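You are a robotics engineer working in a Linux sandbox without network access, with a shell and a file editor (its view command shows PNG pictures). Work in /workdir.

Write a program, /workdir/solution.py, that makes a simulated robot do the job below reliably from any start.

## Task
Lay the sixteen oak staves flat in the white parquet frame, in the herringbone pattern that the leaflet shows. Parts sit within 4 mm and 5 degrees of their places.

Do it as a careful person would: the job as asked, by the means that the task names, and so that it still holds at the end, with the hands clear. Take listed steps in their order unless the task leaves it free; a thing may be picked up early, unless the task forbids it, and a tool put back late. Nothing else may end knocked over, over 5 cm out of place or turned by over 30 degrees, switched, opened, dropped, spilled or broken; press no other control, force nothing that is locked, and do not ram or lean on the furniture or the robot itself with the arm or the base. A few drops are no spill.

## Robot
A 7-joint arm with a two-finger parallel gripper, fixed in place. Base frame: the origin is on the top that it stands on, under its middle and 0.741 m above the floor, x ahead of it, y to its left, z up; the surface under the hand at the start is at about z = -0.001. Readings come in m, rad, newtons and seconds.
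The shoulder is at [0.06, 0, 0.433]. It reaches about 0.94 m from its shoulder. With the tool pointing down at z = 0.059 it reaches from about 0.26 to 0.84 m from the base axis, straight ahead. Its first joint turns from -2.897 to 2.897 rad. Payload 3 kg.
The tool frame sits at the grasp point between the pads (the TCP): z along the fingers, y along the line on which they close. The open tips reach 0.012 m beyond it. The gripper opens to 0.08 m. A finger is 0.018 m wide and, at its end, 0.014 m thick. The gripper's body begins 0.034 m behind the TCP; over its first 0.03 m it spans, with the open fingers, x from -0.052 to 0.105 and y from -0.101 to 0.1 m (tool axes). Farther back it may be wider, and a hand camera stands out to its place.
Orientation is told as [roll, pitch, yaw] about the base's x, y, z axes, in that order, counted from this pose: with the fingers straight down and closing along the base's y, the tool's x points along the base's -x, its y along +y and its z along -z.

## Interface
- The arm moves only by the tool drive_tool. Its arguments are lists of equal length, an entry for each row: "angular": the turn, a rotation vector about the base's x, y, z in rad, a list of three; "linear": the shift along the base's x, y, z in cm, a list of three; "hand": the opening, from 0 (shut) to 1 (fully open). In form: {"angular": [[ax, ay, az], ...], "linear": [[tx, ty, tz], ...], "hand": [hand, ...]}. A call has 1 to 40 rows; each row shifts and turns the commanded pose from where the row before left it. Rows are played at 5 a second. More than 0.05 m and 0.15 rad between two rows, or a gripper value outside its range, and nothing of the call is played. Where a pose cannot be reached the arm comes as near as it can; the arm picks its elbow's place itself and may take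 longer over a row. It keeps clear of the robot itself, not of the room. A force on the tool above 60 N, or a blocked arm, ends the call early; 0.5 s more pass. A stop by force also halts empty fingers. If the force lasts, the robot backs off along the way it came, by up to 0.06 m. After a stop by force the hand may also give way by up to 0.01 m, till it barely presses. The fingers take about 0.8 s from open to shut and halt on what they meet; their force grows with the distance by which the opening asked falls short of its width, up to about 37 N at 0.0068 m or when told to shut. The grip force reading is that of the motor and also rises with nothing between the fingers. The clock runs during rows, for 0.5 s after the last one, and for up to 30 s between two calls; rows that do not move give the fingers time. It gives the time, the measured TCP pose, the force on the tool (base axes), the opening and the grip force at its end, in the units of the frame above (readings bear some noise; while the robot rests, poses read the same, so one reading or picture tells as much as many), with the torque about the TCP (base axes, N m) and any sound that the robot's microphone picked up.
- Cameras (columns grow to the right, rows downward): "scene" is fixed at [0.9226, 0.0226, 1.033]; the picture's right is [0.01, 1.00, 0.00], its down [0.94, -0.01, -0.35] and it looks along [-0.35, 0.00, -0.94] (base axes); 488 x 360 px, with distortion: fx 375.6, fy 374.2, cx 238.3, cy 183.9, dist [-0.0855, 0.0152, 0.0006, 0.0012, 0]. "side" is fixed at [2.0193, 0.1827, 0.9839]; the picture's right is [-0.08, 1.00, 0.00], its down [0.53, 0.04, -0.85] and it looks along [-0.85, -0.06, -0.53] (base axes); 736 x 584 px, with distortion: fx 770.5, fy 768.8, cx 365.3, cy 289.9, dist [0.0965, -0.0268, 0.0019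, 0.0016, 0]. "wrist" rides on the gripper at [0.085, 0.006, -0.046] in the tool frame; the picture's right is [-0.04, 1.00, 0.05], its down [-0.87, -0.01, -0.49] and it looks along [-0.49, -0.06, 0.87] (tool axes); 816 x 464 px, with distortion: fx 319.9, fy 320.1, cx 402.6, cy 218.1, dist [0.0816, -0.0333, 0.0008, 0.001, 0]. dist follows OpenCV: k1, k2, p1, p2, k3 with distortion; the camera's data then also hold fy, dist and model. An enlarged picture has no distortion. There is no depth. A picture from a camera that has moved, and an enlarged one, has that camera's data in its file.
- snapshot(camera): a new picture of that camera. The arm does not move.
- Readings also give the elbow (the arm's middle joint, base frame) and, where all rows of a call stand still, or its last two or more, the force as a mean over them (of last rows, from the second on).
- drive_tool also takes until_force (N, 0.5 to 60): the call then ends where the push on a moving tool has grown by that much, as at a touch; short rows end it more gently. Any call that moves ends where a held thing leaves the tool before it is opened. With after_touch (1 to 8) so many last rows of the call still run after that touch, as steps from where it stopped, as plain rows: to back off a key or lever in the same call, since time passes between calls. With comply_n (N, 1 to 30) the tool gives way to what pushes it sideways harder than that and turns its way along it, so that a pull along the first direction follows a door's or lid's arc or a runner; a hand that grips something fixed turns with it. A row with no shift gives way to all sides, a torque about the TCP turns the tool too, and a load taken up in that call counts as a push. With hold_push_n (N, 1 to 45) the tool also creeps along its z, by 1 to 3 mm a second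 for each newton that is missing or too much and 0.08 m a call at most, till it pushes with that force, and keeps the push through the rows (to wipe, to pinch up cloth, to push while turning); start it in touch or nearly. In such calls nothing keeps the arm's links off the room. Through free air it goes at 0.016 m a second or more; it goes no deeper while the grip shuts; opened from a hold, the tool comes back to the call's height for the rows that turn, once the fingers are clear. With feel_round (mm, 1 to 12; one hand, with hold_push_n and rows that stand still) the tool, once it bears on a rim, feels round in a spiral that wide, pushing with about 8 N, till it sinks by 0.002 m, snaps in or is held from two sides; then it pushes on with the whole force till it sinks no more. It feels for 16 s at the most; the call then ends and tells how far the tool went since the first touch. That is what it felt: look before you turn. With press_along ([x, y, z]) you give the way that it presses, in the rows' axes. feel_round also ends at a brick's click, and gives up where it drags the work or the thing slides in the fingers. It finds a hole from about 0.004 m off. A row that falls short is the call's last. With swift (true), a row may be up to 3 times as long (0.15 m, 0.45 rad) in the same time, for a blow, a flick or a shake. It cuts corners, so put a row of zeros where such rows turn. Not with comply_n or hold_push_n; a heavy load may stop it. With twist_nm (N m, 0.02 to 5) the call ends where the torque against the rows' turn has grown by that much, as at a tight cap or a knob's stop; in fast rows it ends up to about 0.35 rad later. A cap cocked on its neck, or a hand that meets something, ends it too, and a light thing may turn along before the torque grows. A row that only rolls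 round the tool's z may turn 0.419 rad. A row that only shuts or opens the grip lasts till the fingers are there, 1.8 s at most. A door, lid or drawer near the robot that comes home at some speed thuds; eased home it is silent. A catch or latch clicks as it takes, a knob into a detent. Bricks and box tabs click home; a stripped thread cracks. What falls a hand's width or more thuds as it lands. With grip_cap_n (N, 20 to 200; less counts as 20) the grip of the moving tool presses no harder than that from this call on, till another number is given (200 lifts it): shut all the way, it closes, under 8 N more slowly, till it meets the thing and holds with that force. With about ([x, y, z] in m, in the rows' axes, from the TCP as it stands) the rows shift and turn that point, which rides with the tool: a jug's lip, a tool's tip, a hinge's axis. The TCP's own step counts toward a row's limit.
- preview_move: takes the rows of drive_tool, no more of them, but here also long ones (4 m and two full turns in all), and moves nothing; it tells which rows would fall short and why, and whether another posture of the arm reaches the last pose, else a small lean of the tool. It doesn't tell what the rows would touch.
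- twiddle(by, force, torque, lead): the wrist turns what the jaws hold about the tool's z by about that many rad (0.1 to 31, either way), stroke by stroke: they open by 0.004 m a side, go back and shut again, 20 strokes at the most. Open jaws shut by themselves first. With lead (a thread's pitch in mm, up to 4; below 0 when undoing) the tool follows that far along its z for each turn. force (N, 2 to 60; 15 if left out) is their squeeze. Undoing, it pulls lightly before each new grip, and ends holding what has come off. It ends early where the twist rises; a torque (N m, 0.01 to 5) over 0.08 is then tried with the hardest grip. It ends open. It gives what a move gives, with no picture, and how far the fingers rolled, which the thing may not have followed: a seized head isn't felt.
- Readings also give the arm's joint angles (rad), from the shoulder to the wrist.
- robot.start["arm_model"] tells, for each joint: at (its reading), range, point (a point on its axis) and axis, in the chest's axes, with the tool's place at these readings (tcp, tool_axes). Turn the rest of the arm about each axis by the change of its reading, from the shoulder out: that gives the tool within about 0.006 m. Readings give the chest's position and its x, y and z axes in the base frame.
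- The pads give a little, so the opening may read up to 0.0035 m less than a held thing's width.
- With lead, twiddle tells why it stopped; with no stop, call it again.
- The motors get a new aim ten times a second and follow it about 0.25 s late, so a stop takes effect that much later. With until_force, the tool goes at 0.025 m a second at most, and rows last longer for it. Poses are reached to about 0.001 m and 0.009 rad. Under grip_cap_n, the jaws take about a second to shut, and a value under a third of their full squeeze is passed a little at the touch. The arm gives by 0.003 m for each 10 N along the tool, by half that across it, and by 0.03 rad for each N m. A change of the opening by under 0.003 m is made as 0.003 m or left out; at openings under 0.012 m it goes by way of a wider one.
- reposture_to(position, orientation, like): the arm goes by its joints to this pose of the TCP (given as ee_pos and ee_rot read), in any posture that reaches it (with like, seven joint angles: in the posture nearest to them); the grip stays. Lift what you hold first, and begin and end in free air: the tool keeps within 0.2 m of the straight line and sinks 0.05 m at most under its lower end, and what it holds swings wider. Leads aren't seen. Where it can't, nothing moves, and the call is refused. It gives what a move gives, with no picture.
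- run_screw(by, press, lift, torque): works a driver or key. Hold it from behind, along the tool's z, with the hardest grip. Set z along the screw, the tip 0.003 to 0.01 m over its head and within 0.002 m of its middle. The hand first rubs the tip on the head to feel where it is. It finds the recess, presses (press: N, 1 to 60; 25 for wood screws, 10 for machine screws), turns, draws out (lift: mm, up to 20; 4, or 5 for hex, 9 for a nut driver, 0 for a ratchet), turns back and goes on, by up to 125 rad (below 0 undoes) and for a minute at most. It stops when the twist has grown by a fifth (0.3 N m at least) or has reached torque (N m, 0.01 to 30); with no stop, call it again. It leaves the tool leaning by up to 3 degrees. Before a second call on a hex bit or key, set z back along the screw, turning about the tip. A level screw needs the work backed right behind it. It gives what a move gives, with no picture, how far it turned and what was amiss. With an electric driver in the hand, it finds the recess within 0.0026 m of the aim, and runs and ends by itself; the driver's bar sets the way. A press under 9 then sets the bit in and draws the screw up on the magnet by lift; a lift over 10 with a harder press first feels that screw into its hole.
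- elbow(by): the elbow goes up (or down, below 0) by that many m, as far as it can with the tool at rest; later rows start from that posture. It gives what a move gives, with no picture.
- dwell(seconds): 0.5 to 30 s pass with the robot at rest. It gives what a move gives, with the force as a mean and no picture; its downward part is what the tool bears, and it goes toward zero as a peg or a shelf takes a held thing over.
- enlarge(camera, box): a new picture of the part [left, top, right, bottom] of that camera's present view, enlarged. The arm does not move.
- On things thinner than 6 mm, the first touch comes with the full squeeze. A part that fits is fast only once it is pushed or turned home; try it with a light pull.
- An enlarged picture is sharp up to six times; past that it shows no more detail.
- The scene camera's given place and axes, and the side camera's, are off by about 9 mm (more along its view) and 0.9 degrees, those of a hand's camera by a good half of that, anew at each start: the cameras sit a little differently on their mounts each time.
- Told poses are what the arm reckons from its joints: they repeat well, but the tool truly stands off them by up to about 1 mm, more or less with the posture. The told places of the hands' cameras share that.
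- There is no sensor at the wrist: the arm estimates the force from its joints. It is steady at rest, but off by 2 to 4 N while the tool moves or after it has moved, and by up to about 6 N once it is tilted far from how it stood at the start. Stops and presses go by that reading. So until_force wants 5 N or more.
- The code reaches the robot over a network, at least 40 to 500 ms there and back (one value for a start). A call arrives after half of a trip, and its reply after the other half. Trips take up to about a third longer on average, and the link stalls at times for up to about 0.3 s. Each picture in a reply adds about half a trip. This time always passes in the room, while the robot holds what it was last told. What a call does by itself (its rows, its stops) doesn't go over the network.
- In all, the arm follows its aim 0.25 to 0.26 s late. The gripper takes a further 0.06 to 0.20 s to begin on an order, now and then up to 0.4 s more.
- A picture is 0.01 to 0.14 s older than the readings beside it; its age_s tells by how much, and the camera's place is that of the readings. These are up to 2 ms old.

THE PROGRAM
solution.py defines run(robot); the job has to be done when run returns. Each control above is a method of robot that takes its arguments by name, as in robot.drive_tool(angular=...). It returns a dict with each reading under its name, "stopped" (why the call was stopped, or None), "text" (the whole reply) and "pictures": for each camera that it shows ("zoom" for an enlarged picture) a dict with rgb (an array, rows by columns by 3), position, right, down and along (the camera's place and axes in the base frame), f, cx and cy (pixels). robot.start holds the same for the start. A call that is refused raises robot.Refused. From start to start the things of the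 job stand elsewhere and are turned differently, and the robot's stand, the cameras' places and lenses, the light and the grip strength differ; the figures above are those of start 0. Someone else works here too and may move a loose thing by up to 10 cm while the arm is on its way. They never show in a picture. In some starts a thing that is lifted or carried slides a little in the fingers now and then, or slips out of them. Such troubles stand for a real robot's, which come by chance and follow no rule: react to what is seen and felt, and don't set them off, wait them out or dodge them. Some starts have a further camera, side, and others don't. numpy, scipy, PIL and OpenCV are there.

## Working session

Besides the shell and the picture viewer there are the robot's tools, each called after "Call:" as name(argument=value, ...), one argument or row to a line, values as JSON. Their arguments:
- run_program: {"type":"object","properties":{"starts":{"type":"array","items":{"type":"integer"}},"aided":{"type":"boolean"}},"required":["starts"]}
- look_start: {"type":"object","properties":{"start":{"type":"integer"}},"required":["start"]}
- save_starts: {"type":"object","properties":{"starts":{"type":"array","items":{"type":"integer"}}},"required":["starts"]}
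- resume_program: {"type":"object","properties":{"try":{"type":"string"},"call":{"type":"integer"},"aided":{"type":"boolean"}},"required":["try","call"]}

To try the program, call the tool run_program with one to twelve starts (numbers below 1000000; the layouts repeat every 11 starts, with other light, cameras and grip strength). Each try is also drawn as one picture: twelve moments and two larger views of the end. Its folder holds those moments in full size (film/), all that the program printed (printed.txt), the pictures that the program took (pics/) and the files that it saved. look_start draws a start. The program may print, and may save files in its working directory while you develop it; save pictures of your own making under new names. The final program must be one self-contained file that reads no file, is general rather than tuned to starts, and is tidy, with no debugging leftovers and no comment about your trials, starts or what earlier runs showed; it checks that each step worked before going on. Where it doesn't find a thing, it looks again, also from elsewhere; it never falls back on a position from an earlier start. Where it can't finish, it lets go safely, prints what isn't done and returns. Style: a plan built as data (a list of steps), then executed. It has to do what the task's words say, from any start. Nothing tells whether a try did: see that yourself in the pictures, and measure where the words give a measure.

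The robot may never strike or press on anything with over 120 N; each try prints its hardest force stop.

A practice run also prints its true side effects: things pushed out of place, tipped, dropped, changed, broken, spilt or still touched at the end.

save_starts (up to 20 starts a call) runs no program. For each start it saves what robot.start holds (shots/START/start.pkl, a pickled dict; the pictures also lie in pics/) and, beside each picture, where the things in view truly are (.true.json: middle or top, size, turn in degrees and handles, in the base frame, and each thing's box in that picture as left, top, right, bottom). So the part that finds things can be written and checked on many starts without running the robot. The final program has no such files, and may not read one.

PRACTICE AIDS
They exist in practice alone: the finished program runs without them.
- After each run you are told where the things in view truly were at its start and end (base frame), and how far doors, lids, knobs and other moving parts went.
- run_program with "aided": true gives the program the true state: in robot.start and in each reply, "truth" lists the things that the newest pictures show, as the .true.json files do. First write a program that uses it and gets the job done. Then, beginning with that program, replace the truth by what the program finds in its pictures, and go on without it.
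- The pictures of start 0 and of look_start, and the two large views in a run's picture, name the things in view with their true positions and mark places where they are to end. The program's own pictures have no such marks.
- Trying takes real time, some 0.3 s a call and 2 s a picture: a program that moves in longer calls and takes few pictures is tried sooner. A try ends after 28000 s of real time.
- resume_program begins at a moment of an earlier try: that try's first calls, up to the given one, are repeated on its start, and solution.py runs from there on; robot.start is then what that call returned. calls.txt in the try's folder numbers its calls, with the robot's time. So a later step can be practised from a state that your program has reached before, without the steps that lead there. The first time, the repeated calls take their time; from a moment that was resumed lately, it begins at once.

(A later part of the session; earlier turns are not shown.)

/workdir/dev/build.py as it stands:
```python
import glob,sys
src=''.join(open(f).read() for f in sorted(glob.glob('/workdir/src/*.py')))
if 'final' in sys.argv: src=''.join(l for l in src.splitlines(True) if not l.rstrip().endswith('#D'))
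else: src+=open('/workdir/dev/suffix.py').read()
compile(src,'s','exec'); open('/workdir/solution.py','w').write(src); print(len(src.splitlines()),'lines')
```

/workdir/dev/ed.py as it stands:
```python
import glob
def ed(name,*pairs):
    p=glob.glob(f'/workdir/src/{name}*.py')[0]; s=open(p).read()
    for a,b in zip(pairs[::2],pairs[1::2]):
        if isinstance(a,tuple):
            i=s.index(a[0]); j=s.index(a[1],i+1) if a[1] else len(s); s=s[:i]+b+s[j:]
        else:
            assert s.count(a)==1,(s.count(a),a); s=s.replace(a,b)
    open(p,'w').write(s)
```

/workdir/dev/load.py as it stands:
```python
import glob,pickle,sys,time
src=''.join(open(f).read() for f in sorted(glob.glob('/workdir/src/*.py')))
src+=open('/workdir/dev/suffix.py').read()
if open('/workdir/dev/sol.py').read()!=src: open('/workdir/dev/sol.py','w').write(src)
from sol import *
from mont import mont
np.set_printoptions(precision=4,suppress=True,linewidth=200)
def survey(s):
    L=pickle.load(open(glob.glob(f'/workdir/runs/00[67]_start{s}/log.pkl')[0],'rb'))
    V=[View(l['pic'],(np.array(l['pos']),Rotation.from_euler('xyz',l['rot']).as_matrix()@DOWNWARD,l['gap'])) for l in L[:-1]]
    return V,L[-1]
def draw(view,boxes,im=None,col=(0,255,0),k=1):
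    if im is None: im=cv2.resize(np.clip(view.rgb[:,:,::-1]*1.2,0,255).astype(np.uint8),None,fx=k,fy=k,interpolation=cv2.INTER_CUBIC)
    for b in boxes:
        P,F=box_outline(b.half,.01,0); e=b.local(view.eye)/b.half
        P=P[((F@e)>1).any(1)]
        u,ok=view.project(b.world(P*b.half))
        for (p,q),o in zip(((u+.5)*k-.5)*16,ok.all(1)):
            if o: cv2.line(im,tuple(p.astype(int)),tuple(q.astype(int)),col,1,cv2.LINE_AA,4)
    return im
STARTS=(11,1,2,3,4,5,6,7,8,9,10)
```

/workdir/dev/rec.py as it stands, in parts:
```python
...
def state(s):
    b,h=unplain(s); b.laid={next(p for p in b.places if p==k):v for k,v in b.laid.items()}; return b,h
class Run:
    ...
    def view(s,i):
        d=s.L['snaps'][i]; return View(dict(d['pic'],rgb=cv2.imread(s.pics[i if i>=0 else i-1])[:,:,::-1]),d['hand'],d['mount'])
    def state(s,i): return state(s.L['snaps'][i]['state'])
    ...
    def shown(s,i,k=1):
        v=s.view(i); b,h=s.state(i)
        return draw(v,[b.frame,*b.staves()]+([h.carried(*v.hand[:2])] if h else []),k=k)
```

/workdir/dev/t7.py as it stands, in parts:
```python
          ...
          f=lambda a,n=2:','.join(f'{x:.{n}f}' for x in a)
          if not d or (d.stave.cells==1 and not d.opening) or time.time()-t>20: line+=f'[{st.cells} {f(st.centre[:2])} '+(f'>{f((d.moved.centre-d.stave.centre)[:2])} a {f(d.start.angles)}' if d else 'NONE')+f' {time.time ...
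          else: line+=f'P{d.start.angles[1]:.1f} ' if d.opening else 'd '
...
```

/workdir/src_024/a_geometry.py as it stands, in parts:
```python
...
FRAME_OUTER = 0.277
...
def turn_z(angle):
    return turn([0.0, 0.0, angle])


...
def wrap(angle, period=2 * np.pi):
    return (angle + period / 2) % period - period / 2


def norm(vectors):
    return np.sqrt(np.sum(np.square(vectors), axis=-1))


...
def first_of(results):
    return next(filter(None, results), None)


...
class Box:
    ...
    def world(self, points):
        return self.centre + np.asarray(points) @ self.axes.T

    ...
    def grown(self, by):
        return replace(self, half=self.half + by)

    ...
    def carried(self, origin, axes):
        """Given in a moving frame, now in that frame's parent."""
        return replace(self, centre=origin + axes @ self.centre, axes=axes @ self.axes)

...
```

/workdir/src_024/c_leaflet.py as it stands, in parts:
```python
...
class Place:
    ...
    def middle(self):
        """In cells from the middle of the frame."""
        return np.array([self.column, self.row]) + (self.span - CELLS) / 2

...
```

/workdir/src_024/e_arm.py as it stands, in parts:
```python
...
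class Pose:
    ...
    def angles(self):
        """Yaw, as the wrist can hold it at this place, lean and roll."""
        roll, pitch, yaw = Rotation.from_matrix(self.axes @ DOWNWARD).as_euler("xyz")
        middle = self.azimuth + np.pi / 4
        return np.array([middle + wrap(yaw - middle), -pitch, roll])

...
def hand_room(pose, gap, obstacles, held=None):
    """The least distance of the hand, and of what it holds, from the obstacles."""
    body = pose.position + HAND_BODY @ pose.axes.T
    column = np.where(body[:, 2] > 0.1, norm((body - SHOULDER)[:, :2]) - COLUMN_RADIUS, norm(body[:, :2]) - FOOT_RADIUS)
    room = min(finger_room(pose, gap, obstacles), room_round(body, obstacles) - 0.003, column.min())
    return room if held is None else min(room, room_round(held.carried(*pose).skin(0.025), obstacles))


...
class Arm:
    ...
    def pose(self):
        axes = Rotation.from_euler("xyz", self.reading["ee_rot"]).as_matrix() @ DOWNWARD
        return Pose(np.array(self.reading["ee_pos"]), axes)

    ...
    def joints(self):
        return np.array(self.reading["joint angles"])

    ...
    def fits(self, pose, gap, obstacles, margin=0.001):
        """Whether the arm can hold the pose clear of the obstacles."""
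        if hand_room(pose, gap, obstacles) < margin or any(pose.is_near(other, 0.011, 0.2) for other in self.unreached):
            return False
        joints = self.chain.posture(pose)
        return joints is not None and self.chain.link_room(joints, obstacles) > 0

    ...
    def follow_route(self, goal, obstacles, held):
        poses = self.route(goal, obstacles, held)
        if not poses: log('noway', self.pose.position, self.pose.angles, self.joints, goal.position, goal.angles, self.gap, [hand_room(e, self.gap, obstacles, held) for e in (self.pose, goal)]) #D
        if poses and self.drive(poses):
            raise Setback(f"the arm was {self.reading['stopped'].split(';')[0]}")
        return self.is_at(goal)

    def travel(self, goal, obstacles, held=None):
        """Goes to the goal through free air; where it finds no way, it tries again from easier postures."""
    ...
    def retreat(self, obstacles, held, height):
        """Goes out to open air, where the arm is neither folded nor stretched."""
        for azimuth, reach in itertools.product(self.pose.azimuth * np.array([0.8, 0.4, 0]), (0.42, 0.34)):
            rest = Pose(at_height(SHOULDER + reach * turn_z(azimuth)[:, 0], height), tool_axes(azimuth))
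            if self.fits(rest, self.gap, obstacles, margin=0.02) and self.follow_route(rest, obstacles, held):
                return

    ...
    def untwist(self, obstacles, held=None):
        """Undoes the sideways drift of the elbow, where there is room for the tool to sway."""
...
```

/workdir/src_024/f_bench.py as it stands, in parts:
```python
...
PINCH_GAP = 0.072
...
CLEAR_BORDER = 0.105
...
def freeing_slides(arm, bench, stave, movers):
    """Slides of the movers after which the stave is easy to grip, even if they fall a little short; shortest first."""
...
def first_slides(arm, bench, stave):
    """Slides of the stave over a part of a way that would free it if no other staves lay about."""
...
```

```bash
cd /workdir/dev && grep -B5 -A6 -m1 "UNREACH" ../runs/025_start116/out.txt | cut -c1-110; grep -A9 "SETBACK a finger" ../runs/025_start115/out.txt | cut -c1-110 | tail -6; N=$(grep -B8 -m1 "UNREACH" ../runs/025_start116/out.txt | grep pic | tail -1 | awk '{print $2}'); cat > t37.py <<EOF
from rec import *
r=Run('025_start116'); q=Run('025_start115')
ims=[cv2.resize(x,(600,340)) for x in (r.shown($N),r.shown($N+1),q.shown(18),q.shown(19))]
cv2.imwrite('/workdir/view/m.png',np.vstack([np.hstack(ims[:2]),np.hstack(ims[2:])]))
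EOF
python3 t37.py
```

```text
 laid [-2.6 0.7] -0.56
STEP lay the square pale stave at column 6, row 6 593 64
  pic 56
 see square pale stave [0.615 -0.123 -0.000] [-0.000 0.000 -0.488] 1
grain square pale stave 0.0119 7.28
UNREACHED [0.588 0.490 0.021] [-1.2 -0.1 0.0] stopped in row 4: the force on the tool changed by as much as wa
 drag square pale stave [0.588 0.490 0.009] [0.003 -0.020 -0.000] [-1.2 -0.1 0.0] 0.072
  pic 57
  stock square dark stave [0.503 0.588 0.009] 0.22
  pic 58
 see square pale stave [0.027 -0.484 -0.000] [-0.000 -0.000 -0.256] 0.955
grain square pale stave 7.53 0.0389
 frame [-0.167 0.488 0.008] -0.0275 10/10 45/45
  pic 22
 see long dark stave [-0.384 -0.377 -0.000] [-0.000 0.000 -0.023] 1
 grip long dark stave [0.036 -0.389 0.003] 0.0625 -0.777 [-0.269 -0.296 -0.231]
  pic 23
 see long dark stave [0.294 -0.378 -0.111] [-0.078 -0.187 0.022] 1
```

View /workdir/view/m.png

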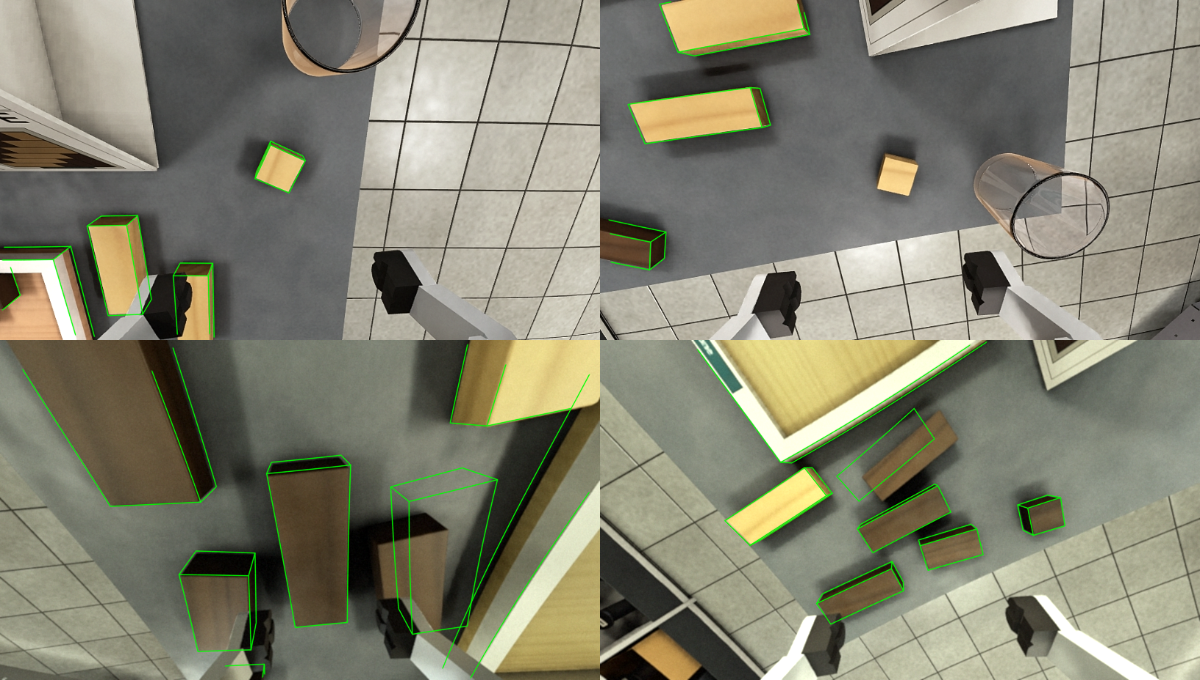

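```bash
cd /workdir/dev && cat > t38.py <<'EOF'
from rec import *
for s in range(111,122):
    r=Run(f'025_start{s}'); b=next(b for b,_ in (r.state(i) for i in range(11,40)) if b.outline is not None)
    print(s%11,[(t['name'][:14],np.round(t.get('centre',t.get('top')),2).tolist()) for t in r.start['truth'] if 'stave' not in t['name'] and 'frame' not in t['name']][:3])
r=Run('025_start116'); b,_=r.state(56)
def ray(v,px):
    u=cv2.undistortPoints(np.array([[px]],float)*[816/600,464/340],np.array([[v.focal[0],0,v.middle[0]],[0,v.focal[1],v.middle[1]],[0,0,1]]),v.dist)[0,0]; return v.eye,v.axes@[*u,1]
for z in (.0,.08,.1,.12):
    print(z,[np.round((e+d*(z-e[2])/d[2])[:2],3) for e,d in (ray(r.view(56),(348,72)),ray(r.view(56),(284,10)),ray(r.view(56),(418,0)),ray(r.view(57),(412,218)),ray(r.view(57),(510,210)),ray(r.view(57),(461,215)),ray(r.view(57),(408,187)))])
print(b.outline)
EOF
python3 t38.py
```

```text
1 []
2 []
3 []
4 []
5 []
6 []
7 []
8 []
9 []
10 []
0 []
0.0 [array([0.564, 0.602]), array([0.485, 0.589]), array([0.559, 0.684]), array([0.549, 0.646]), array([0.469, 0.736]), array([0.51 , 0.692]), array([0.522, 0.612])]
0.08 [array([0.553, 0.579]), array([0.499, 0.57 ]), array([0.55 , 0.635]), array([0.545, 0.578]), array([0.489, 0.642]), array([0.517, 0.61 ]), array([0.526, 0.554])]
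0.1 [array([0.551, 0.573]), array([0.503, 0.566]), array([0.547, 0.623]), array([0.544, 0.561]), array([0.494, 0.618]), array([0.519, 0.59 ]), array([0.527, 0.54 ])]
0.12 [array([0.548, 0.567]), array([0.507, 0.561]), array([0.545, 0.61 ]), array([0.543, 0.544]), array([0.499, 0.594]), array([0.521, 0.57 ]), array([0.528, 0.525])]
[[ 0.8842  0.2215]
 [ 0.8438  0.3282]
 [ 0.5977  0.5151]
 [ 0.5629  0.5003]
 [ 0.2047  0.0465]
 [ 0.1841  0.0149]
 [ 0.1464 -0.0823]
 [ 0.2138 -0.1795]
 [ 0.2655 -0.2351]
 [ 0.2833 -0.2532]
 [ 0.3422 -0.3011]
 [ 0.4107 -0.2521]
 [ 0.4408 -0.2293]
 [ 0.8349  0.1435]
 [ 0.8594  0.1723]]
```

```bash
cd /workdir/dev && python3 - <<'EOF'
from ed import ed
ed('e_','''        self.low[5] += 0.02
''','',
('    def travel(self, goal','        self.unreached.append(goal)'),'''    def travel(self, goal, obstacles, shunned, held=None):
        """Goes to the goal through free air, if it can also clear of the shunned boxes.

        Where it finds no way, it tries again from easier postures.
        """
        shunned = [box for box in shunned if all(self.fits(end, self.gap, [box]) for end in (self.pose, goal))]
        for attempt in range(4):
            if attempt > 1:
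                self.retreat(obstacles, held, 0.15 * (attempt - 1))
            far = norm(goal.position - self.pose.position) > 0.05
            if attempt or abs(self.joints[4]) > 1.2 or (far and held is None):
                self.untwist([*obstacles, *shunned] if attempt == 0 else obstacles, held)
            if self.follow_route(goal, [*obstacles, *shunned] if attempt == 0 else obstacles, held):
                return
''')
ed('e_','''            if attempt > 1:
                self.retreat(''','''            avoided = obstacles if attempt else [*obstacles, *shunned]
            if attempt > 1:
                self.retreat(''','self.untwist([*obstacles, *shunned] if attempt == 0 else obstacles, held)','self.untwist(avoided, held)',
'goal, [*obstacles, *shunned] if attempt == 0 else obstacles, held','goal, avoided, held')
ed('f_','''CLEAR_BORDER = 0.105
''','''# How far the hand goes beyond the outline of the kit: at the most, and where it has the choice.
WIDEST_BORDER = 0.105
WARY_BORDER = 0.055
''','+ CLEAR_BORDER','+ WIDEST_BORDER',
'''    def astray(self''','''    def wary(self):
        """The same bench with its fence drawn in."""
        return replace(self, fence=[box.grown([WIDEST_BORDER - WARY_BORDER, 0, 0]) for box in self.fence])

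    def astray(self''',
('    for find_starts, find_drag in','        if drag:\n            return drag'),'''    methods = (pinches, pinching_drag), (presses, pressing_drag)
    for (find_starts, find_drag), limits in itertools.product(methods, (bench.wary(), bench)):
        starts = {mover: find_starts(arm, mover, limits.obstacles(but=mover), slipped) for mover in movers}
        slides = itertools.chain(freeing_slides(arm, limits, stave, list(filter(starts.get, movers))),
                                 first_slides(arm, limits, stave) if starts[stave] else ())
        drag = first_of(find_drag(arm, mover, moved, limits.obstacles(but=mover), starts[mover])
                        for mover, moved in slides)
''',
'''    stave, obstacles, yaw_now = held.carried(*arm.pose), bench.obstacles(), arm.pose.angles[0]
''','''    stave, yaw_now = held.carried(*arm.pose), arm.pose.angles[0]
''',
'''    for room, parked in itertools.product((0.024, 0.006), options):
''','''    demands = (0.024, bench.wary().obstacles()), (0.012, bench.wary().obstacles()), (0.006, bench.obstacles())
    for (room, obstacles), parked in itertools.product(demands, options):
''')
ed('g_','self.arm.travel(pose, bench.obstacles())','self.arm.travel(pose, bench.obstacles(), bench.wary().fence)')
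ed('h_','self.arm.travel(pose, self.bench.obstacles(), self.held)','self.arm.travel(pose, self.bench.obstacles(), self.bench.wary().fence, self.held)',
'''                    rated.append((grip.cost + 50 * way[1] + 0.1 * abs(grip.pose.angles[0] - yaw) + 4 * apart, grip))
''','''                    overhang = max(0, -hand_room(grip.pose, grip.opening, bench.wary().fence))
                    swing = abs(grip.pose.angles[0] - yaw)
                    rated.append((grip.cost + 50 * way[1] + 20 * overhang + 0.1 * swing + 4 * apart, grip))
''')
EOF
python3 build.py; python3 -c "import load"; (for g in "1 2 5" "4 5 6" "7 8 3" "9 10 11"; do timeout 570 python3 t7.py $g > /tmp/u7_${g// /_}.txt 2>&1 & done; wait); cat /tmp/u7_*.txt | sed -E 's/ >[^a]*a [^,]*,/ /g'
```

```text
2336 lines
1: [1 0.17,0.14 -0.89,0.52 50s] [2 0.22,-0.14 -0.58,0.00 33s] [1 0.17,-0.05 -1.00,-0.34 27s] [3 0.82,0.34 0.48,-0.01 25s] 
2: P-0.7 [2 0.82,0.33 -0.60,-0.01 36s] P-0.6 [3 0.74,0.43 0.32,-0.00 22s] 
5: [1 0.19,-0.00 -0.06,-0.65 49s] [1 0.06,-0.15 -0.99,-0.35 18s] d 
4: P-0.6 [3 0.83,0.20 0.19,0.00 33s] P0.5 [2 0.76,0.37 0.19,-0.00 26s] P-0.5 [3 0.85,0.26 0.50,0.00 26s] 
5: [1 0.19,-0.00 -0.08,-0.65 102s] [1 0.06,-0.15 -1.00,-0.30 25s] [3 0.77,-0.35 0.22,-0.01 20s] 
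6: [1 0.21,0.02 0.50,0.00 22s] P0.5 P-0.9 d 
7: [1 0.21,0.11 0.50,0.00 30s] [2 0.28,-0.01 -0.05,0.01 36s] [3 0.79,0.40 0.49,-0.01 26s] P0.5 [3 0.26,-0.19 -0.49,0.00 28s] 
8: [1 0.63,-0.13 0.20,0.00 23s] P-0.9 [2 0.04,-0.25 -0.50,0.00 27s] d 
3: P0.3 P-0.2 [1 0.17,-0.05 0.57,-0.00 26s] [2 0.71,0.42 0.10,-0.00 21s] [3 0.81,0.32 0.38,0.01 23s] 
9: P0.3 [1 0.18,0.02 -0.66,-0.44 39s] [3 0.83,0.28 0.39,0.00 27s] P0.2 d [3 0.28,0.02 -0.13,0.00 41s] 
10: [2 0.73,0.39 0.09,-0.01 33s] P-0.6 P0.4 [2 0.26,-0.12 -0.38,-0.01 40s] [3 0.31,-0.25 0.27,-0.01 25s] [1 0.19,0.03 0.54,-0.12 28s] d 
11: P-0.7 P-0.6 [1 0.17,-0.08 -0.95,0.30 16s] d P0.4 d 
```

```bash
cd /workdir/dev && python3 - <<'EOF'
from ed import ed
ed('f_',('    methods = (pinches','def toppling_nudge'),'''    for find_starts, find_drag in ((pinches, pinching_drag), (presses, pressing_drag)):
        found = {mover: find_starts(arm, mover, bench.obstacles(but=mover), slipped) for mover in movers}
        for limits in (bench.wary(), bench):
            starts = {mover: [start for start in found[mover] if arm.fits(start[0], 0, limits.fence, margin=-0.002)]
                      for mover in movers}
            slides = itertools.chain(freeing_slides(arm, limits, stave, list(filter(starts.get, movers))),
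                                     first_slides(arm, bench, stave) if starts[stave] and limits is bench else ())
            drag = first_of(find_drag(arm, mover, moved, limits.obstacles(but=mover), starts[mover])
                            for mover, moved in slides)
            if drag:
                return drag
    return None


''',
'''    """Poses with the open fingers round a square stave, at any angle to its sides, least leant first."""''',
'''    """Ways to set the open fingers round a square stave at any angle, as poses and points held, least leant first."""''',
'''    poses = [Pose(stave.world([0, 0, stave.half[2] - 0.002]) - 0.003 * axes[:, 2], axes) for axes in turns]
    return [pose for pose in poses if''','''    point = stave.world([0, 0, stave.half[2] - 0.002])
    poses = [Pose(point - 0.003 * axes[:, 2], axes) for axes in turns]
    return [(pose, point) for pose in poses if''',
'start, PINCH_GAP) for start in starts)','pose, PINCH_GAP) for pose, _ in starts)')
EOF
python3 build.py; python3 -c "import load"; sed -i 's/or time.time()-t>20:/or time.time()-t>70:/' t7.py; (for g in "1 2 5" "4 5 6" "7 8 3" "9 10 11"; do timeout 570 python3 t7.py $g > /tmp/u7_${g// /_}.txt 2>&1 & done; wait); cat /tmp/u7_*.txt | sed -E 's/ a [^,]*,/ /g'
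```

```text
2339 lines
1: [1 0.17,0.14 >0.10,-0.06 -0.91,0.51 50s] d [1 0.17,-0.05 >0.15,-0.02 0.58,0.00 23s] d 
2: P0.3 d P-0.6 d 
5: [1 0.19,-0.00 >0.02,-0.06 -0.08,-0.66 43s] [1 0.06,-0.15 >0.07,-0.10 -0.97,-0.30 10s] d 
4: P-0.1 d P0.5 d P-0.5 d 
5: [1 0.19,-0.00 NONE 53s] [1 0.06,-0.15 >0.07,-0.10 -0.96,-0.33 20s] d 
6: P0.5 P-0.1 P-0.9 d 
7: P0.3 d d P0.5 d 
8: P0.2 P-0.9 d d 
3: P0.3 P-0.2 [1 0.17,-0.05 >0.15,-0.03 0.58,0.01 22s] d d 
9: P0.3 [1 0.18,0.02 >0.14,-0.11 -0.64,-0.44 36s] d P0.2 d d 
10: d P-0.6 P0.4 d d [1 0.19,0.03 >0.12,-0.02 -0.98,0.32 28s] d 
11: P-0.7 P-0.6 [1 0.17,-0.08 >0.12,-0.03 -0.95,0.31 13s] d P0.4 d 
```

```bash
cd /workdir/dev && python3 - <<'EOF'
from ed import ed
ed('f_','''        for limits in (bench.wary(), bench):
            starts = {mover: [start for start in found[mover] if arm.fits(start[0], 0, limits.fence, margin=-0.002)]
                      for mover in movers}
''','''        for limits, most_lean in ((bench.wary(), FAR_LEAN), (bench, np.inf)):
            starts = {mover: [(pose, point) for pose, point in found[mover] if abs(pose.angles[1]) < most_lean
                              and arm.fits(pose, 0, limits.fence, margin=-0.002)] for mover in movers}
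''','abs(values[1]) > 0.62','abs(values[1]) > FAR_LEAN','''TOPPLING_LEAN = 0.4
''','''TOPPLING_LEAN = 0.4
FAR_LEAN = 0.62
''')
EOF
python3 build.py; for r in 018_start38 023_start104 025_start115; do echo $r; grep -E "drag sq|park|SLIP" ../runs/$r/out.txt | cut -c1-100; done; rm -rf ../src_026 && cp -r ../src ../src_026
```

```text
2340 lines
018_start38
 park [0.070 -0.259 0.004] False
 drag square pale stave [0.184 -0.004 0.004] [0.002 -0.176 -0.000] [-3.0 -0.1 -0.7] 0
 drag square pale stave [0.184 -0.179 0.004] [0.034 -0.036 -0.000] [-0.028 -0.100 -0.000] 0.072
 drag square dark stave [0.055 -0.144 0.004] [0.011 -0.125 -0.000] [-1.1 -0.9 0.3] 0
023_start104
 park [0.070 -0.259 0.004] False
 drag square pale stave [0.184 -0.004 0.004] [0.058 -0.212 -0.000] [-3.0 -0.1 -0.7] 0
 park [0.605 -0.091 0.004] False
 drag square dark stave [0.056 -0.144 0.004] [0.010 -0.125 -0.000] [-1.2 -0.9 0.3] 0
025_start115
 park [0.070 -0.259 0.003] False
 drag square pale stave [0.184 -0.004 0.003] [0.057 -0.212 0.000] [-3.0 -0.1 -0.7] 0
 drag square dark stave [0.055 -0.144 0.003] [0.011 -0.125 -0.000] [-1.1 -0.9 0.3] 0
```

```bash
cd /workdir && python3 dev/build.py final && awk 'length>120{print FNR": "$0}' solution.py; grep -nE "[^.]\blog\(|dump|fumble|JOBS|SNAPS|time\.|truth|open\(|traceback|#D" solution.py
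```

```text
2270 lines
```

Call:
run_program(
  starts=[2200,2201,2202,2203,2204,2205,2206,2207,2208,2209,2210],
)

```text
start 2200: the program ran to its end; ended at 1033 s after 486 calls; force stops 0; side effects: none; picture: runs/026_start2200/film.png
truly, at the start (base frame, m): parquet frame middle [0.51, 0.067, 0.01], turned 50.0 degrees; short pale stave middle [0.293, -0.107, 0.01], turned 131.0 degrees; square pale stave middle [0.223, -0.038, 0.01], turned 132.0 degrees; long dark stave middle [0.57, 0.234, 0.01], turned 142.0 degrees; long dark stave middle [0.802, 0.146, 0.01], turned 136.0 degrees; long dark stave middle [0.844, 0.215, 0.01], turned 155.0 degrees; short dark stave middle [0.39, -0.211, 0.01], turned -55.0 degrees; square dark stave middle [0.582, 0.4, 0.01], turned 144.0 degrees; square pale stave middle [0.171, -0.076, 0.01], turned 137.0 degrees; short pale stave middle [0.232, -0.161, 0.01], turned 99.0 degrees; long pale stave middle [0.448, -0.182, 0.01], turned 110.0 degrees; long pale stave middle [0.696, 0.253, 0.01], turned -30.0 degrees; long pale stave middle [0.724, 0.122, 0.01], turned -68.0 degrees; long pale stave middle [0.334, -0.013, 0.01], turned 127.0 degrees; square dark stave middle [0.657, 0.457, 0.01], turned 154.0 degrees; short dark stave middle [0.701, 0.338, 0.01], turned 148.0 degrees
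truly, at the end (base frame, m): parquet frame middle [0.51, 0.067, 0.01], turned 50.0 degrees; short pale stave middle [0.391, 0.071, 0.021], turned 50.0 degrees; square pale stave middle [0.407, 0.033, 0.021], turned -130.0 degrees; long dark stave middle [0.458, 0.037, 0.021], turned 139.0 degrees; long dark stave middle [0.462, -0.015, 0.021], turned 140.0 degrees; long dark stave middle [0.611, 0.1, 0.021], turned 140.0 degrees; short dark stave middle [0.6, 0.061, 0.021], turned -40.0 degrees; square dark stave middle [0.591, 0.02, 0.021], turned 140.0 degrees; square pale stave middle [0.499, 0.198, 0.021], turned -130.0 degrees; short pale stave middle [0.515, 0.16, 0.021], turned 50.0 degrees; long pale stave middle [0.538, 0.017, 0.021], turned 50.0 degrees; long pale stave middle [0.534, 0.068, 0.021], turned 49.0 degrees; long pale stave middle [0.531, 0.122, 0.021], turned -130.0 degrees; long pale stave middle [0.544, -0.036, 0.021], turned 50.0 degrees; square dark stave middle [0.474, 0.168, 0.021], turned -40.0 degrees; short dark stave middle [0.464, 0.128, 0.021], turned 140.0 degrees
16 of 16 staves are laid and checked.

start 2201: the program ran to its end; ended at 1292 s after 555 calls; force stops 0; side effects: none; picture: runs/026_start2201/film.png
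truly, at the start (base frame, m): parquet frame middle [0.475, 0.141, 0.01], turned 51.0 degrees; short pale stave middle [0.3, -0.068, 0.009], turned 160.0 degrees; square pale stave middle [0.532, 0.417, 0.009], turned 144.0 degrees; long dark stave middle [0.69, 0.211, 0.009], turned 147.0 degrees; long dark stave middle [0.763, 0.266, 0.009], turned 126.0 degrees; long dark stave middle [0.82, 0.336, 0.009], turned 133.0 degrees; short dark stave middle [0.658, 0.349, 0.009], turned 140.0 degrees; square dark stave middle [0.171, 0.139, 0.009], turned 106.0 degrees; square pale stave middle [0.592, 0.49, 0.009], turned 147.0 degrees; short pale stave middle [0.223, -0.139, 0.009], turned 139.0 degrees; long pale stave middle [0.461, -0.082, 0.009], turned 147.0 degrees; long pale stave middle [0.408, -0.122, 0.009], turned 141.0 degrees; long pale stave middle [0.357, -0.177, 0.009], turned 122.0 degrees; long pale stave middle [0.346, -0.005, 0.009], turned 150.0 degrees; square dark stave middle [0.17, -0.05, 0.009], turned 144.0 degrees; short dark stave middle [0.707, 0.406, 0.009], turned 126.0 degrees
truly, at the end (base frame, m): parquet frame middle [0.475, 0.14, 0.01], turned 51.0 degrees; short pale stave middle [0.345, 0.139, 0.021], turned -129.0 degrees; square pale stave middle [0.364, 0.099, 0.021], turned 51.0 degrees; long dark stave middle [0.42, 0.105, 0.021], turned 142.0 degrees; long dark stave middle [0.426, 0.049, 0.021], turned 141.0 degrees; long dark stave middle [0.584, 0.179, 0.021], turned 141.0 degrees; short dark stave middle [0.423, 0.204, 0.021], turned 141.0 degrees; square dark stave middle [0.565, 0.091, 0.021], turned -39.0 degrees; square pale stave middle [0.459, 0.281, 0.021], turned -128.0 degrees; short pale stave middle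 [0.477, 0.241, 0.021], turned 52.0 degrees; long pale stave middle [0.508, 0.086, 0.021], turned -129.0 degrees; long pale stave middle [0.501, 0.142, 0.021], turned 51.0 degrees; long pale stave middle [0.515, 0.029, 0.021], turned 51.0 degrees; long pale stave middle [0.496, 0.2, 0.021], turned -128.0 degrees; square dark stave middle [0.432, 0.248, 0.021], turned 142.0 degrees; short dark stave middle [0.575, 0.135, 0.021], turned 141.0 degrees
While trying to lay the square dark stave at column 4, row 1: the square dark stave is not where it was.
16 of 16 staves are laid and checked.

start 2202: the program ran to its end; ended at 1347 s after 561 calls; force stops 0; side effects: none; picture: runs/026_start2202/film.png
truly, at the start (base frame, m): parquet frame middle [0.526, 0.134, 0.003], turned 52.0 degrees; short pale stave middle [0.328, -0.059, 0.002], turned 144.0 degrees; square pale stave middle [0.243, 0.127, 0.002], turned 159.0 degrees; long dark stave middle [0.26, -0.206, 0.002], turned 130.0 degrees; long dark stave middle [0.353, 0.029, 0.002], turned 129.0 degrees; long dark stave middle [0.743, 0.431, 0.002], turned 129.0 degrees; short dark stave middle [0.744, 0.281, 0.002], turned -26.0 degrees; square dark stave middle [0.533, 0.429, 0.002], turned 130.0 degrees; square pale stave middle [0.195, -0.113, 0.002], turned 119.0 degrees; short pale stave middle [0.273, -0.113, 0.002], turned 129.0 degrees; long pale stave middle [0.472, -0.103, 0.002], turned 153.0 degrees; long pale stave middle [0.432, -0.152, 0.002], turned 152.0 degrees; long pale stave middle [0.674, 0.381, 0.002], turned -24.0 degrees; long pale stave middle [0.699, 0.239, 0.002], turned 154.0 degrees; square dark stave middle [0.558, 0.498, 0.002], turned 127.0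 degrees; short dark stave middle [0.824, 0.332, 0.002], turned 126.0 degrees
truly, at the end (base frame, m): parquet frame middle [0.525, 0.135, 0.003], turned 52.0 degrees; short pale stave middle [0.526, 0.237, 0.014], turned -128.0 degrees; square pale stave middle [0.507, 0.277, 0.014], turned -128.0 degrees; long dark stave middle [0.464, 0.155, 0.014], turned 142.0 degrees; long dark stave middle [0.478, 0.042, 0.014], turned 142.0 degrees; long dark stave middle [0.635, 0.177, 0.014], turned 142.0 degrees; short dark stave middle [0.472, 0.199, 0.014], turned -37.0 degrees; square dark stave middle [0.481, 0.244, 0.014], turned 142.0 degrees; square pale stave middle [0.414, 0.092, 0.014], turned 52.0 degrees; short pale stave middle [0.395, 0.132, 0.014], turned 52.0 degrees; long pale stave middle [0.561, 0.08, 0.014], turned -127.0 degrees; long pale stave middle [0.553, 0.137, 0.014], turned -127.0 degrees; long pale stave middle [0.545, 0.194, 0.014], turned 53.0 degrees; long pale stave middle [0.568, 0.024, 0.014], turned -128.0 degrees; square dark stave middle [0.617, 0.088, 0.014], turned 143.0 degrees; short dark stave middle [0.625, 0.132, 0.014], turned 143.0 degrees
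While trying to lay the square pale stave at column 6, row 6: the square pale stave is not where it was.
While trying to lay the long pale stave at column 3, row 3: the long pale stave slipped out of the fingers.
16 of 16 staves are laid and checked.

start 2203: the program ran to its end; ended at 1153 s after 511 calls; force stops 0; side effects: none; picture: runs/026_start2203/film.png
truly, at the start (base frame, m): parquet frame middle [0.525, 0.119, 0.003], turned 47.0 degrees; short pale stave middle [0.299, -0.06, 0.002], turned 134.0 degrees; square pale stave middle [0.554, 0.544, 0.002], turned 154.0 degrees; long dark stave middle [0.714, 0.196, 0.002], turned 133.0 degrees; long dark stave middle [0.458, -0.1, 0.002], turned -40.0 degrees; long dark stave middle [0.814, 0.318, 0.002], turned 106.0 degrees; short dark stave middle [0.664, 0.347, 0.002], turned 117.0 degrees; square dark stave middle [0.17, -0.054, 0.002], turned 153.0 degrees; square pale stave middle [0.624, 0.276, 0.002], turned 115.0 degrees; short pale stave middle [0.242, -0.144, 0.002], turned 151.0 degrees; long pale stave middle [0.284, 0.089, 0.002], turned -62.0 degrees; long pale stave middle [0.56, 0.356, 0.002], turned 134.0 degrees; long pale stave middle [0.345, -0.227, 0.002], turned 156.0 degrees; long pale stave middle [0.767, 0.231, 0.002], turned 140.0 degrees; square dark stave middle [0.222, 0.032, 0.002], turned 89.0 degrees; short dark stave middle [0.712, 0.422, 0.002], turned 125.0 degrees
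truly, at the end (base frame, m): parquet frame middle [0.525, 0.119, 0.003], turned 47.0 degrees; short pale stave middle [0.396, 0.128, 0.014], turned 47.0 degrees; square pale stave middle [0.519, 0.261, 0.014], turned -133.0 degrees; long dark stave middle [0.467, 0.144, 0.014], turned 137.0 degrees; long dark stave middle [0.468, 0.089, 0.014], turned -43.0 degrees; long dark stave middle [0.637, 0.151, 0.014], turned 137.0 degrees; short dark stave middle [0.478, 0.188, 0.014], turned 137.0 degrees; square dark stave middle [0.611, 0.066, 0.014], turned 137.0 degrees; square pale stave middle [0.412, 0.087, 0.014], turned 47.0 degrees; short pale stave middle [0.535, 0.22, 0.014], turned 47.0 degrees; long pale stave middle [0.554, 0.063, 0.014], turned -133.0 degrees; long pale stave middle [0.55, 0.178, 0.014], turned 47.0 degrees; long pale stave middle [0.553, 0.12, 0.014], turned -133.0 degrees; long pale stave middle [0.558, 0.006, 0.014], turned -133.0 degrees; square dark stave middle [0.491, 0.231, 0.014], turned -43.0 degrees; short dark stave middle [0.625, 0.107, 0.014], turned 137.0 degrees
16 of 16 staves are laid and checked.

start 2204: the program ran to its end; ended at 1192 s after 571 calls; force stops 1, the hardest at 60 N; side effects: none; picture: runs/026_start2204/film.png
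truly, at the start (base frame, m): parquet frame middle [0.522, 0.12, 0.007], turned 44.0 degrees; short pale stave middle [0.761, 0.368, 0.006], turned 127.0 degrees; square pale stave middle [0.628, 0.429, 0.006], turned 111.0 degrees; long dark stave middle [0.305, -0.253, 0.006], turned 118.0 degrees; long dark stave middle [0.825, 0.203, 0.006], turned 134.0 degrees; long dark stave middle [0.85, 0.262, 0.006], turned 136.0 degrees; short dark stave middle [0.712, 0.3, 0.006], turned 102.0 degrees; square dark stave middle [0.271, 0.076, 0.006], turned 162.0 degrees; square pale stave middle [0.183, 0.0, 0.006], turned 110.0 degrees; short pale stave middle [0.268, -0.121, 0.006], turned 132.0 degrees; long pale stave middle [0.442, -0.117, 0.006], turned 121.0 degrees; long pale stave middle [0.399, -0.16, 0.006], turned 127.0 degrees; long pale stave middle [0.74, 0.158, 0.006], turned 119.0 degrees; long pale stave middle [0.607, 0.321, 0.006], turned -28.0 degrees; square dark stave middle [0.664, 0.364, 0.006], turned 122.0 degrees; short dark stave middle [0.319, -0.076, 0.006], turned 122.0 degrees
truly, at the end (base frame, m): parquet frame middle [0.522, 0.12, 0.007], turned 44.0 degrees; short pale stave middle [0.396, 0.137, 0.018], turned -136.0 degrees; square pale stave middle [0.409, 0.095, 0.018], turned 44.0 degrees; long dark stave middle [0.464, 0.094, 0.018], turned 134.0 degrees; long dark stave middle [0.466, 0.149, 0.018], turned 134.0 degrees; long dark stave middle [0.635, 0.146, 0.018], turned 134.0 degrees; short dark stave middle [0.481, 0.191, 0.018], turned 134.0 degrees; square dark stave middle [0.605, 0.062, 0.018], turned 134.0 degrees; square pale stave middle [0.526, 0.261, 0.018], turned 44.0 degrees; short pale stave middle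 [0.538, 0.218, 0.018], turned 44.0 degrees; long pale stave middle [0.549, 0.12, 0.018], turned 44.0 degrees; long pale stave middle [0.548, 0.063, 0.018], turned 44.0 degrees; long pale stave middle [0.547, 0.007, 0.018], turned 44.0 degrees; long pale stave middle [0.551, 0.176, 0.018], turned 44.0 degrees; square dark stave middle [0.496, 0.233, 0.018], turned 134.0 degrees; short dark stave middle [0.619, 0.103, 0.018], turned 134.0 degrees
While trying to lay the short pale stave at column 1, row 6: the short pale stave is not where it was.
While trying to lay the long dark stave at column 1, row 2: the long dark stave slipped out of the fingers.
16 of 16 staves are laid and checked.

start 2205: the program ran to its end; ended at 995 s after 481 calls; force stops 0; side effects: none; picture: runs/026_start2205/film.png
truly, at the start (base frame, m): parquet frame middle [0.414, -0.203, 0.004], turned 2.0 degrees; short pale stave middle [0.148, -0.239, 0.003], turned 97.0 degrees; square pale stave middle [0.184, -0.004, 0.003], turned 120.0 degrees; long dark stave middle [0.771, -0.353, 0.003], turned -91.0 degrees; long dark stave middle [0.693, -0.243, 0.003], turned 92.0 degrees; long dark stave middle [0.036, -0.389, 0.003], turned 80.0 degrees; short dark stave middle [0.045, -0.268, 0.003], turned 83.0 degrees; square dark stave middle [0.056, -0.144, 0.003], turned 80.0 degrees; square pale stave middle [0.695, -0.115, 0.003], turned 77.0 degrees; short pale stave middle [0.681, -0.37, 0.003], turned 104.0 degrees; long pale stave middle [0.228, -0.386, 0.003], turned 89.0 degrees; long pale stave middle [0.14, -0.385, 0.003], turned 76.0 degrees; long pale stave middle [0.605, -0.38, 0.003], turned -84.0 degrees; long pale stave middle [0.206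, -0.205, 0.003], turned 99.0 degrees; square dark stave middle [0.776, -0.069, 0.003], turned 83.0 degrees; short dark stave middle [0.764, -0.2, 0.003], turned 81.0 degrees
truly, at the end (base frame, m): parquet frame middle [0.412, -0.203, 0.004], turned 2.0 degrees; short pale stave middle [0.492, -0.136, 0.016], turned 2.0 degrees; square pale stave middle [0.51, -0.094, 0.016], turned 2.0 degrees; long dark stave middle [0.517, -0.261, 0.016], turned -88.0 degrees; long dark stave middle [0.309, -0.226, 0.016], turned 92.0 degrees; long dark stave middle [0.387, -0.141, 0.016], turned 92.0 degrees; short dark stave middle [0.427, -0.119, 0.016], turned 92.0 degrees; square dark stave middle [0.435, -0.305, 0.016], turned -88.0 degrees; square pale stave middle [0.305, -0.144, 0.016], turned -178.0 degrees; short pale stave middle [0.324, -0.102, 0.016], turned -178.0 degrees; long pale stave middle [0.431, -0.221, 0.016], turned 2.0 degrees; long pale stave middle [0.473, -0.178, 0.016], turned 2.0 degrees; long pale stave middle [0.353, -0.309, 0.016], turned 2.0 degrees; long pale stave middle [0.392, -0.264, 0.016], turned 2.0 degrees; square dark stave middle [0.467, -0.096, 0.016], turned 92.0 degrees; short dark stave middle [0.475, -0.282, 0.016], turned 92.0 degrees
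16 of 16 staves are laid and checked.

start 2206: the program ran to its end; ended at 979 s after 525 calls; force stops 0; side effects: none; picture: runs/026_start2206/film.png
truly, at the start (base frame, m): parquet frame middle [0.463, 0.108, 0.01], turned 48.0 degrees; short pale stave middle [0.309, -0.107, 0.009], turned 140.0 degrees; square pale stave middle [0.582, 0.401, 0.009], turned 166.0 degrees; long dark stave middle [0.296, 0.012, 0.009], turned -47.0 degrees; long dark stave middle [0.802, 0.195, 0.009], turned 140.0 degrees; long dark stave middle [0.391, -0.195, 0.009], turned 127.0 degrees; short dark stave middle [0.324, -0.262, 0.009], turned -39.0 degrees; square dark stave middle [0.209, 0.02, 0.009], turned 147.0 degrees; square pale stave middle [0.586, 0.49, 0.009], turned 112.0 degrees; short pale stave middle [0.253, -0.194, 0.009], turned 133.0 degrees; long pale stave middle [0.75, 0.154, 0.009], turned 134.0 degrees; long pale stave middle [0.554, 0.283, 0.009], turned -43.0 degrees; long pale stave middle [0.651, 0.294, 0.009], turned -45.0 degrees; long pale stave middle [0.437, -0.133, 0.009], turned -45.0 degrees; square dark stave middle [0.171, -0.085, 0.009], turned 131.0 degrees; short dark stave middle [0.728, 0.36, 0.009], turned 128.0 degrees
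truly, at the end (base frame, m): parquet frame middle [0.461, 0.108, 0.01], turned 48.0 degrees; short pale stave middle [0.338, 0.116, 0.021], turned -132.0 degrees; square pale stave middle [0.353, 0.076, 0.021], turned 48.0 degrees; long dark stave middle [0.407, 0.078, 0.021], turned -42.0 degrees; long dark stave middle [0.409, 0.025, 0.021], turned 138.0 degrees; long dark stave middle [0.404, 0.132, 0.021], turned 137.0 degrees; short dark stave middle [0.554, 0.098, 0.021], turned -42.0 degrees; square dark stave middle [0.428, 0.213, 0.021], turned 138.0 degrees; square pale stave middle [0.454, 0.244, 0.021], turned -133.0 degrees; short pale stave middle [0.469, 0.203, 0.021], turned 48.0 degrees; long pale stave middle [0.493, 0.0, 0.021], turned 48.0 degrees; long pale stave middle [0.489, 0.054, 0.021], turned 48.0 degrees; long pale stave middle [0.485, 0.164, 0.021], turned -132.0 degrees; long pale stave middle [0.487, 0.109, 0.021], turned -132.0 degrees; square dark stave middle [0.544, 0.057, 0.021], turned 138.0 degrees; short dark stave middle [0.416, 0.173, 0.021], turned 138.0 degrees
While trying to lay the square pale stave at column 6, row 6: the fingers did not close on the square pale stave.
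16 of 16 staves are laid and checked.

start 2207: the program ran to its end; ended at 1164 s after 554 calls; force stops 0; side effects: none; picture: runs/026_start2207/film.png
truly, at the start (base frame, m): parquet frame middle [0.459, 0.179, 0.005], turned 58.0 degrees; short pale stave middle [0.28, -0.013, 0.004], turned 130.0 degrees; square pale stave middle [0.211, 0.111, 0.004], turned 149.0 degrees; long dark stave middle [0.309, 0.075, 0.004], turned 144.0 degrees; long dark stave middle [0.261, -0.192, 0.004], turned 133.0 degrees; long dark stave middle [0.693, 0.238, 0.004], turned -57.0 degrees; short dark stave middle [0.615, 0.408, 0.004], turned 157.0 degrees; square dark stave middle [0.506, 0.529, 0.004], turned 144.0 degrees; square pale stave middle [0.536, 0.473, 0.004], turned 134.0 degrees; short pale stave middle [0.283, -0.105, 0.004], turned 124.0 degrees; long pale stave middle [0.426, -0.04, 0.004], turned 129.0 degrees; long pale stave middle [0.381, -0.094, 0.004], turned 131.0 degrees; long pale stave middle [0.739, 0.341, 0.004], turned 123.0 degrees; long pale stave middle [0.789, 0.397, 0.004], turned -64.0 degrees; square dark stave middle [0.19, -0.058, 0.004], turned 140.0 degrees; short dark stave middle [0.68, 0.457, 0.004], turned 167.0 degrees
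truly, at the end (base frame, m): parquet frame middle [0.459, 0.179, 0.005], turned 58.0 degrees; short pale stave middle [0.45, 0.273, 0.015], turned 58.0 degrees; square pale stave middle [0.428, 0.307, 0.015], turned -122.0 degrees; long dark stave middle [0.423, 0.09, 0.015], turned 148.0 degrees; long dark stave middle [0.556, 0.228, 0.015], turned 148.0 degrees; long dark stave middle [0.411, 0.141, 0.015], turned -32.0 degrees; short dark stave middle [0.552, 0.186, 0.015], turned 148.0 degrees; square dark stave middle [0.407, 0.275, 0.015], turned 148.0 degrees; square pale stave middle [0.36, 0.129, 0.015], turned 58.0 degrees; short pale stave middle [0.338, 0.165, 0.015], turned 58.0 degrees; long pale stave middle [0.482, 0.184, 0.015], turned 58.0 degrees; long pale stave middle [0.471, 0.237, 0.015], turned 58.0 degrees; long pale stave middle [0.507, 0.081, 0.015], turned 58.0 degrees; long pale stave middle [0.495, 0.133, 0.015], turned -122.0 degrees; square dark stave middle [0.546, 0.145, 0.015], turned 148.0 degrees; short dark stave middle [0.404, 0.234, 0.015], turned 148.0 degrees
16 of 16 staves are laid and checked.

start 2208: the program ran to its end; ended at 1041 s after 498 calls; force stops 0; side effects: none; picture: runs/026_start2208/film.png
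truly, at the start (base frame, m): parquet frame middle [0.417, -0.249, 0.006], turned -2.0 degrees; short pale stave middle [0.157, -0.253, 0.005], turned 87.0 degrees; square pale stave middle [0.627, -0.134, 0.005], turned 96.0 degrees; long dark stave middle [0.233, -0.177, 0.005], turned 83.0 degrees; long dark stave middle [0.648, -0.426, 0.005], turned 85.0 degrees; long dark stave middle [0.025, -0.369, 0.005], turned -97.0 degrees; short dark stave middle [0.128, -0.359, 0.005], turned -101.0 degrees; square dark stave middle [0.227, -0.286, 0.005], turned 68.0 degrees; square pale stave middle [0.115, -0.155, 0.005], turned 96.0 degrees; short pale stave middle [0.04, -0.25, 0.005], turned 90.0 degrees; long pale stave middle [0.21, -0.389, 0.005], turned 78.0 degrees; long pale stave middle [0.679, -0.281, 0.005], turned -113.0 degrees; long pale stave middle [0.737, -0.417, 0.005], turned -63.0 degrees; long pale stave middle [0.59, -0.435, 0.005], turned 86.0 degrees; square dark stave middle [0.711, -0.158, 0.005], turned 63.0 degrees; short dark stave middle [0.766, -0.293, 0.005], turned 73.0 degrees
truly, at the end (base frame, m): parquet frame middle [0.417, -0.249, 0.006], turned -2.0 degrees; short pale stave middle [0.337, -0.141, 0.017], turned -2.0 degrees; square pale stave middle [0.315, -0.182, 0.017], turned 178.0 degrees; long dark stave middle [0.312, -0.264, 0.017], turned 88.0 degrees; long dark stave middle [0.518, -0.315, 0.017], turned 88.0 degrees; long dark stave middle [0.397, -0.185, 0.017], turned -92.0 degrees; short dark stave middle [0.439, -0.166, 0.017], turned -92.0 degrees; square dark stave middle [0.432, -0.352, 0.017], turned 87.0 degrees; square pale stave middle [0.525, -0.149, 0.017], turned -2.0 degrees; short pale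 stave middle [0.502, -0.189, 0.017], turned 178.0 degrees; long pale stave middle [0.48, -0.229, 0.017], turned -2.0 degrees; long pale stave middle [0.35, -0.35, 0.017], turned 178.0 degrees; long pale stave middle [0.436, -0.269, 0.017], turned -2.0 degrees; long pale stave middle [0.393, -0.309, 0.017], turned -2.0 degrees; square dark stave middle [0.482, -0.147, 0.017], turned 88.0 degrees; short dark stave middle [0.475, -0.334, 0.017], turned 87.0 degrees
16 of 16 staves are laid and checked.

start 2209: the simulator could not run this start; take another

start 2210: the simulator could not run this start; take another
```

```bash
cd /workdir/dev && cat > ends.txt <<'EOF'
2200 510 67 50|391 71 50|407 33 -130|458 37 139|462 -15 140|611 100 140|600 61 -40|591 20 140|499 198 -130|515 160 50|538 17 50|534 68 49|531 122 -130|544 -36 50|474 168 -40|464 128 140
2201 475 140 51|345 139 -129|364 99 51|420 105 142|426 49 141|584 179 141|423 204 141|565 91 -39|459 281 -128|477 241 52|508 86 -129|501 142 51|515 29 51|496 200 -128|432 248 142|575 135 141
2202 525 135 52|526 237 -128|507 277 -128|464 155 142|478 42 142|635 177 142|472 199 -37|481 244 142|414 92 52|395 132 52|561 80 -127|553 137 -127|545 194 53|568 24 -128|617 88 143|625 132 143
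2203 525 119 47|396 128 47|519 261 -133|467 144 137|468 89 -43|637 151 137|478 188 137|611 66 137|412 87 47|535 220 47|554 63 -133|550 178 47|553 120 -133|558 6 -133|491 231 -43|625 107 137
2204 522 120 44|396 137 -136|409 95 44|464 94 134|466 149 134|635 146 134|481 191 134|605 62 134|526 261 44|538 218 44|549 120 44|548 63 44|547 7 44|551 176 44|496 233 134|619 103 134
2205 412 -203 2|492 -136 2|510 -94 2|517 -261 -88|309 -226 92|387 -141 92|427 -119 92|435 -305 -88|305 -144 -178|324 -102 -178|431 -221 2|473 -178 2|353 -309 2|392 -264 2|467 -96 92|475 -282 92
2206 461 108 48|338 116 -132|353 76 48|407 78 -42|409 25 138|404 132 137|554 98 -42|428 213 138|454 244 -133|469 203 48|493 0 48|489 54 48|485 164 -132|487 109 -132|544 57 138|416 173 138
2207 459 179 58|450 273 58|428 307 -122|423 90 148|556 228 148|411 141 -32|552 186 148|407 275 148|360 129 58|338 165 58|482 184 58|471 237 58|507 81 58|495 133 -122|546 145 148|404 234 148
2208 417 -249 -2|337 -141 -2|315 -182 178|312 -264 88|518 -315 88|397 -185 -92|439 -166 -92|432 -352 87|525 -149 -2|502 -189 178|480 -229 -2|350 -350 178|436 -269 -2|393 -309 -2|482 -147 88|475 -334 87
EOF
cat > meas.py <<'EOF'
from rec import *
K=[(2,1),(1,1),(3,0),(3,0),(3,0),(2,0),(1,0),(1,1),(2,1),(3,1),(3,1),(3,1),(3,1),(1,0),(2,0)]
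for l in open('ends.txt'):
    s,rest=l.split(' ',1); s=int(s); A=np.array([p.split() for p in rest.split('|')],float)
    r=Run(f'025_start{110+(s%11 or 11)}'); b,_=state(r.L['state'])
    sc=max(next(t for t in r.L['end'] if 'frame' in t['name'])['size'])/FRAME_OUTER
    R=turn_z(np.radians(A[0,2]))[:2,:2]; E=[]
    for (c,p),a in zip(K,A[1:]):
        e,pl=min(((norm((a[:2]-A[0,:2])@R-q.middle*40*sc),q) for q in b.places if (q.cells,q.pale)==(c,p)),key=lambda x:x[0])
        E.append((e,abs(wrap(a[2]-A[0,2]-(0 if pl.across else 90),180)),pl))
    print(s,f'worst {max(e[0] for e in E):.1f} mm, {max(e[1] for e in E):.0f} deg, distinct places {len({e[2] for e in E})}')
EOF
python3 meas.py
```

```text
2200 worst 2.8 mm, 1 deg, distinct places 15
2201 worst 3.4 mm, 1 deg, distinct places 15
2202 worst 2.4 mm, 1 deg, distinct places 15
2203 worst 2.1 mm, 0 deg, distinct places 15
2204 worst 2.3 mm, 0 deg, distinct places 15
2205 worst 3.7 mm, 0 deg, distinct places 15
2206 worst 2.5 mm, 1 deg, distinct places 15
2207 worst 2.9 mm, 0 deg, distinct places 15
2208 worst 2.3 mm, 1 deg, distinct places 15
```

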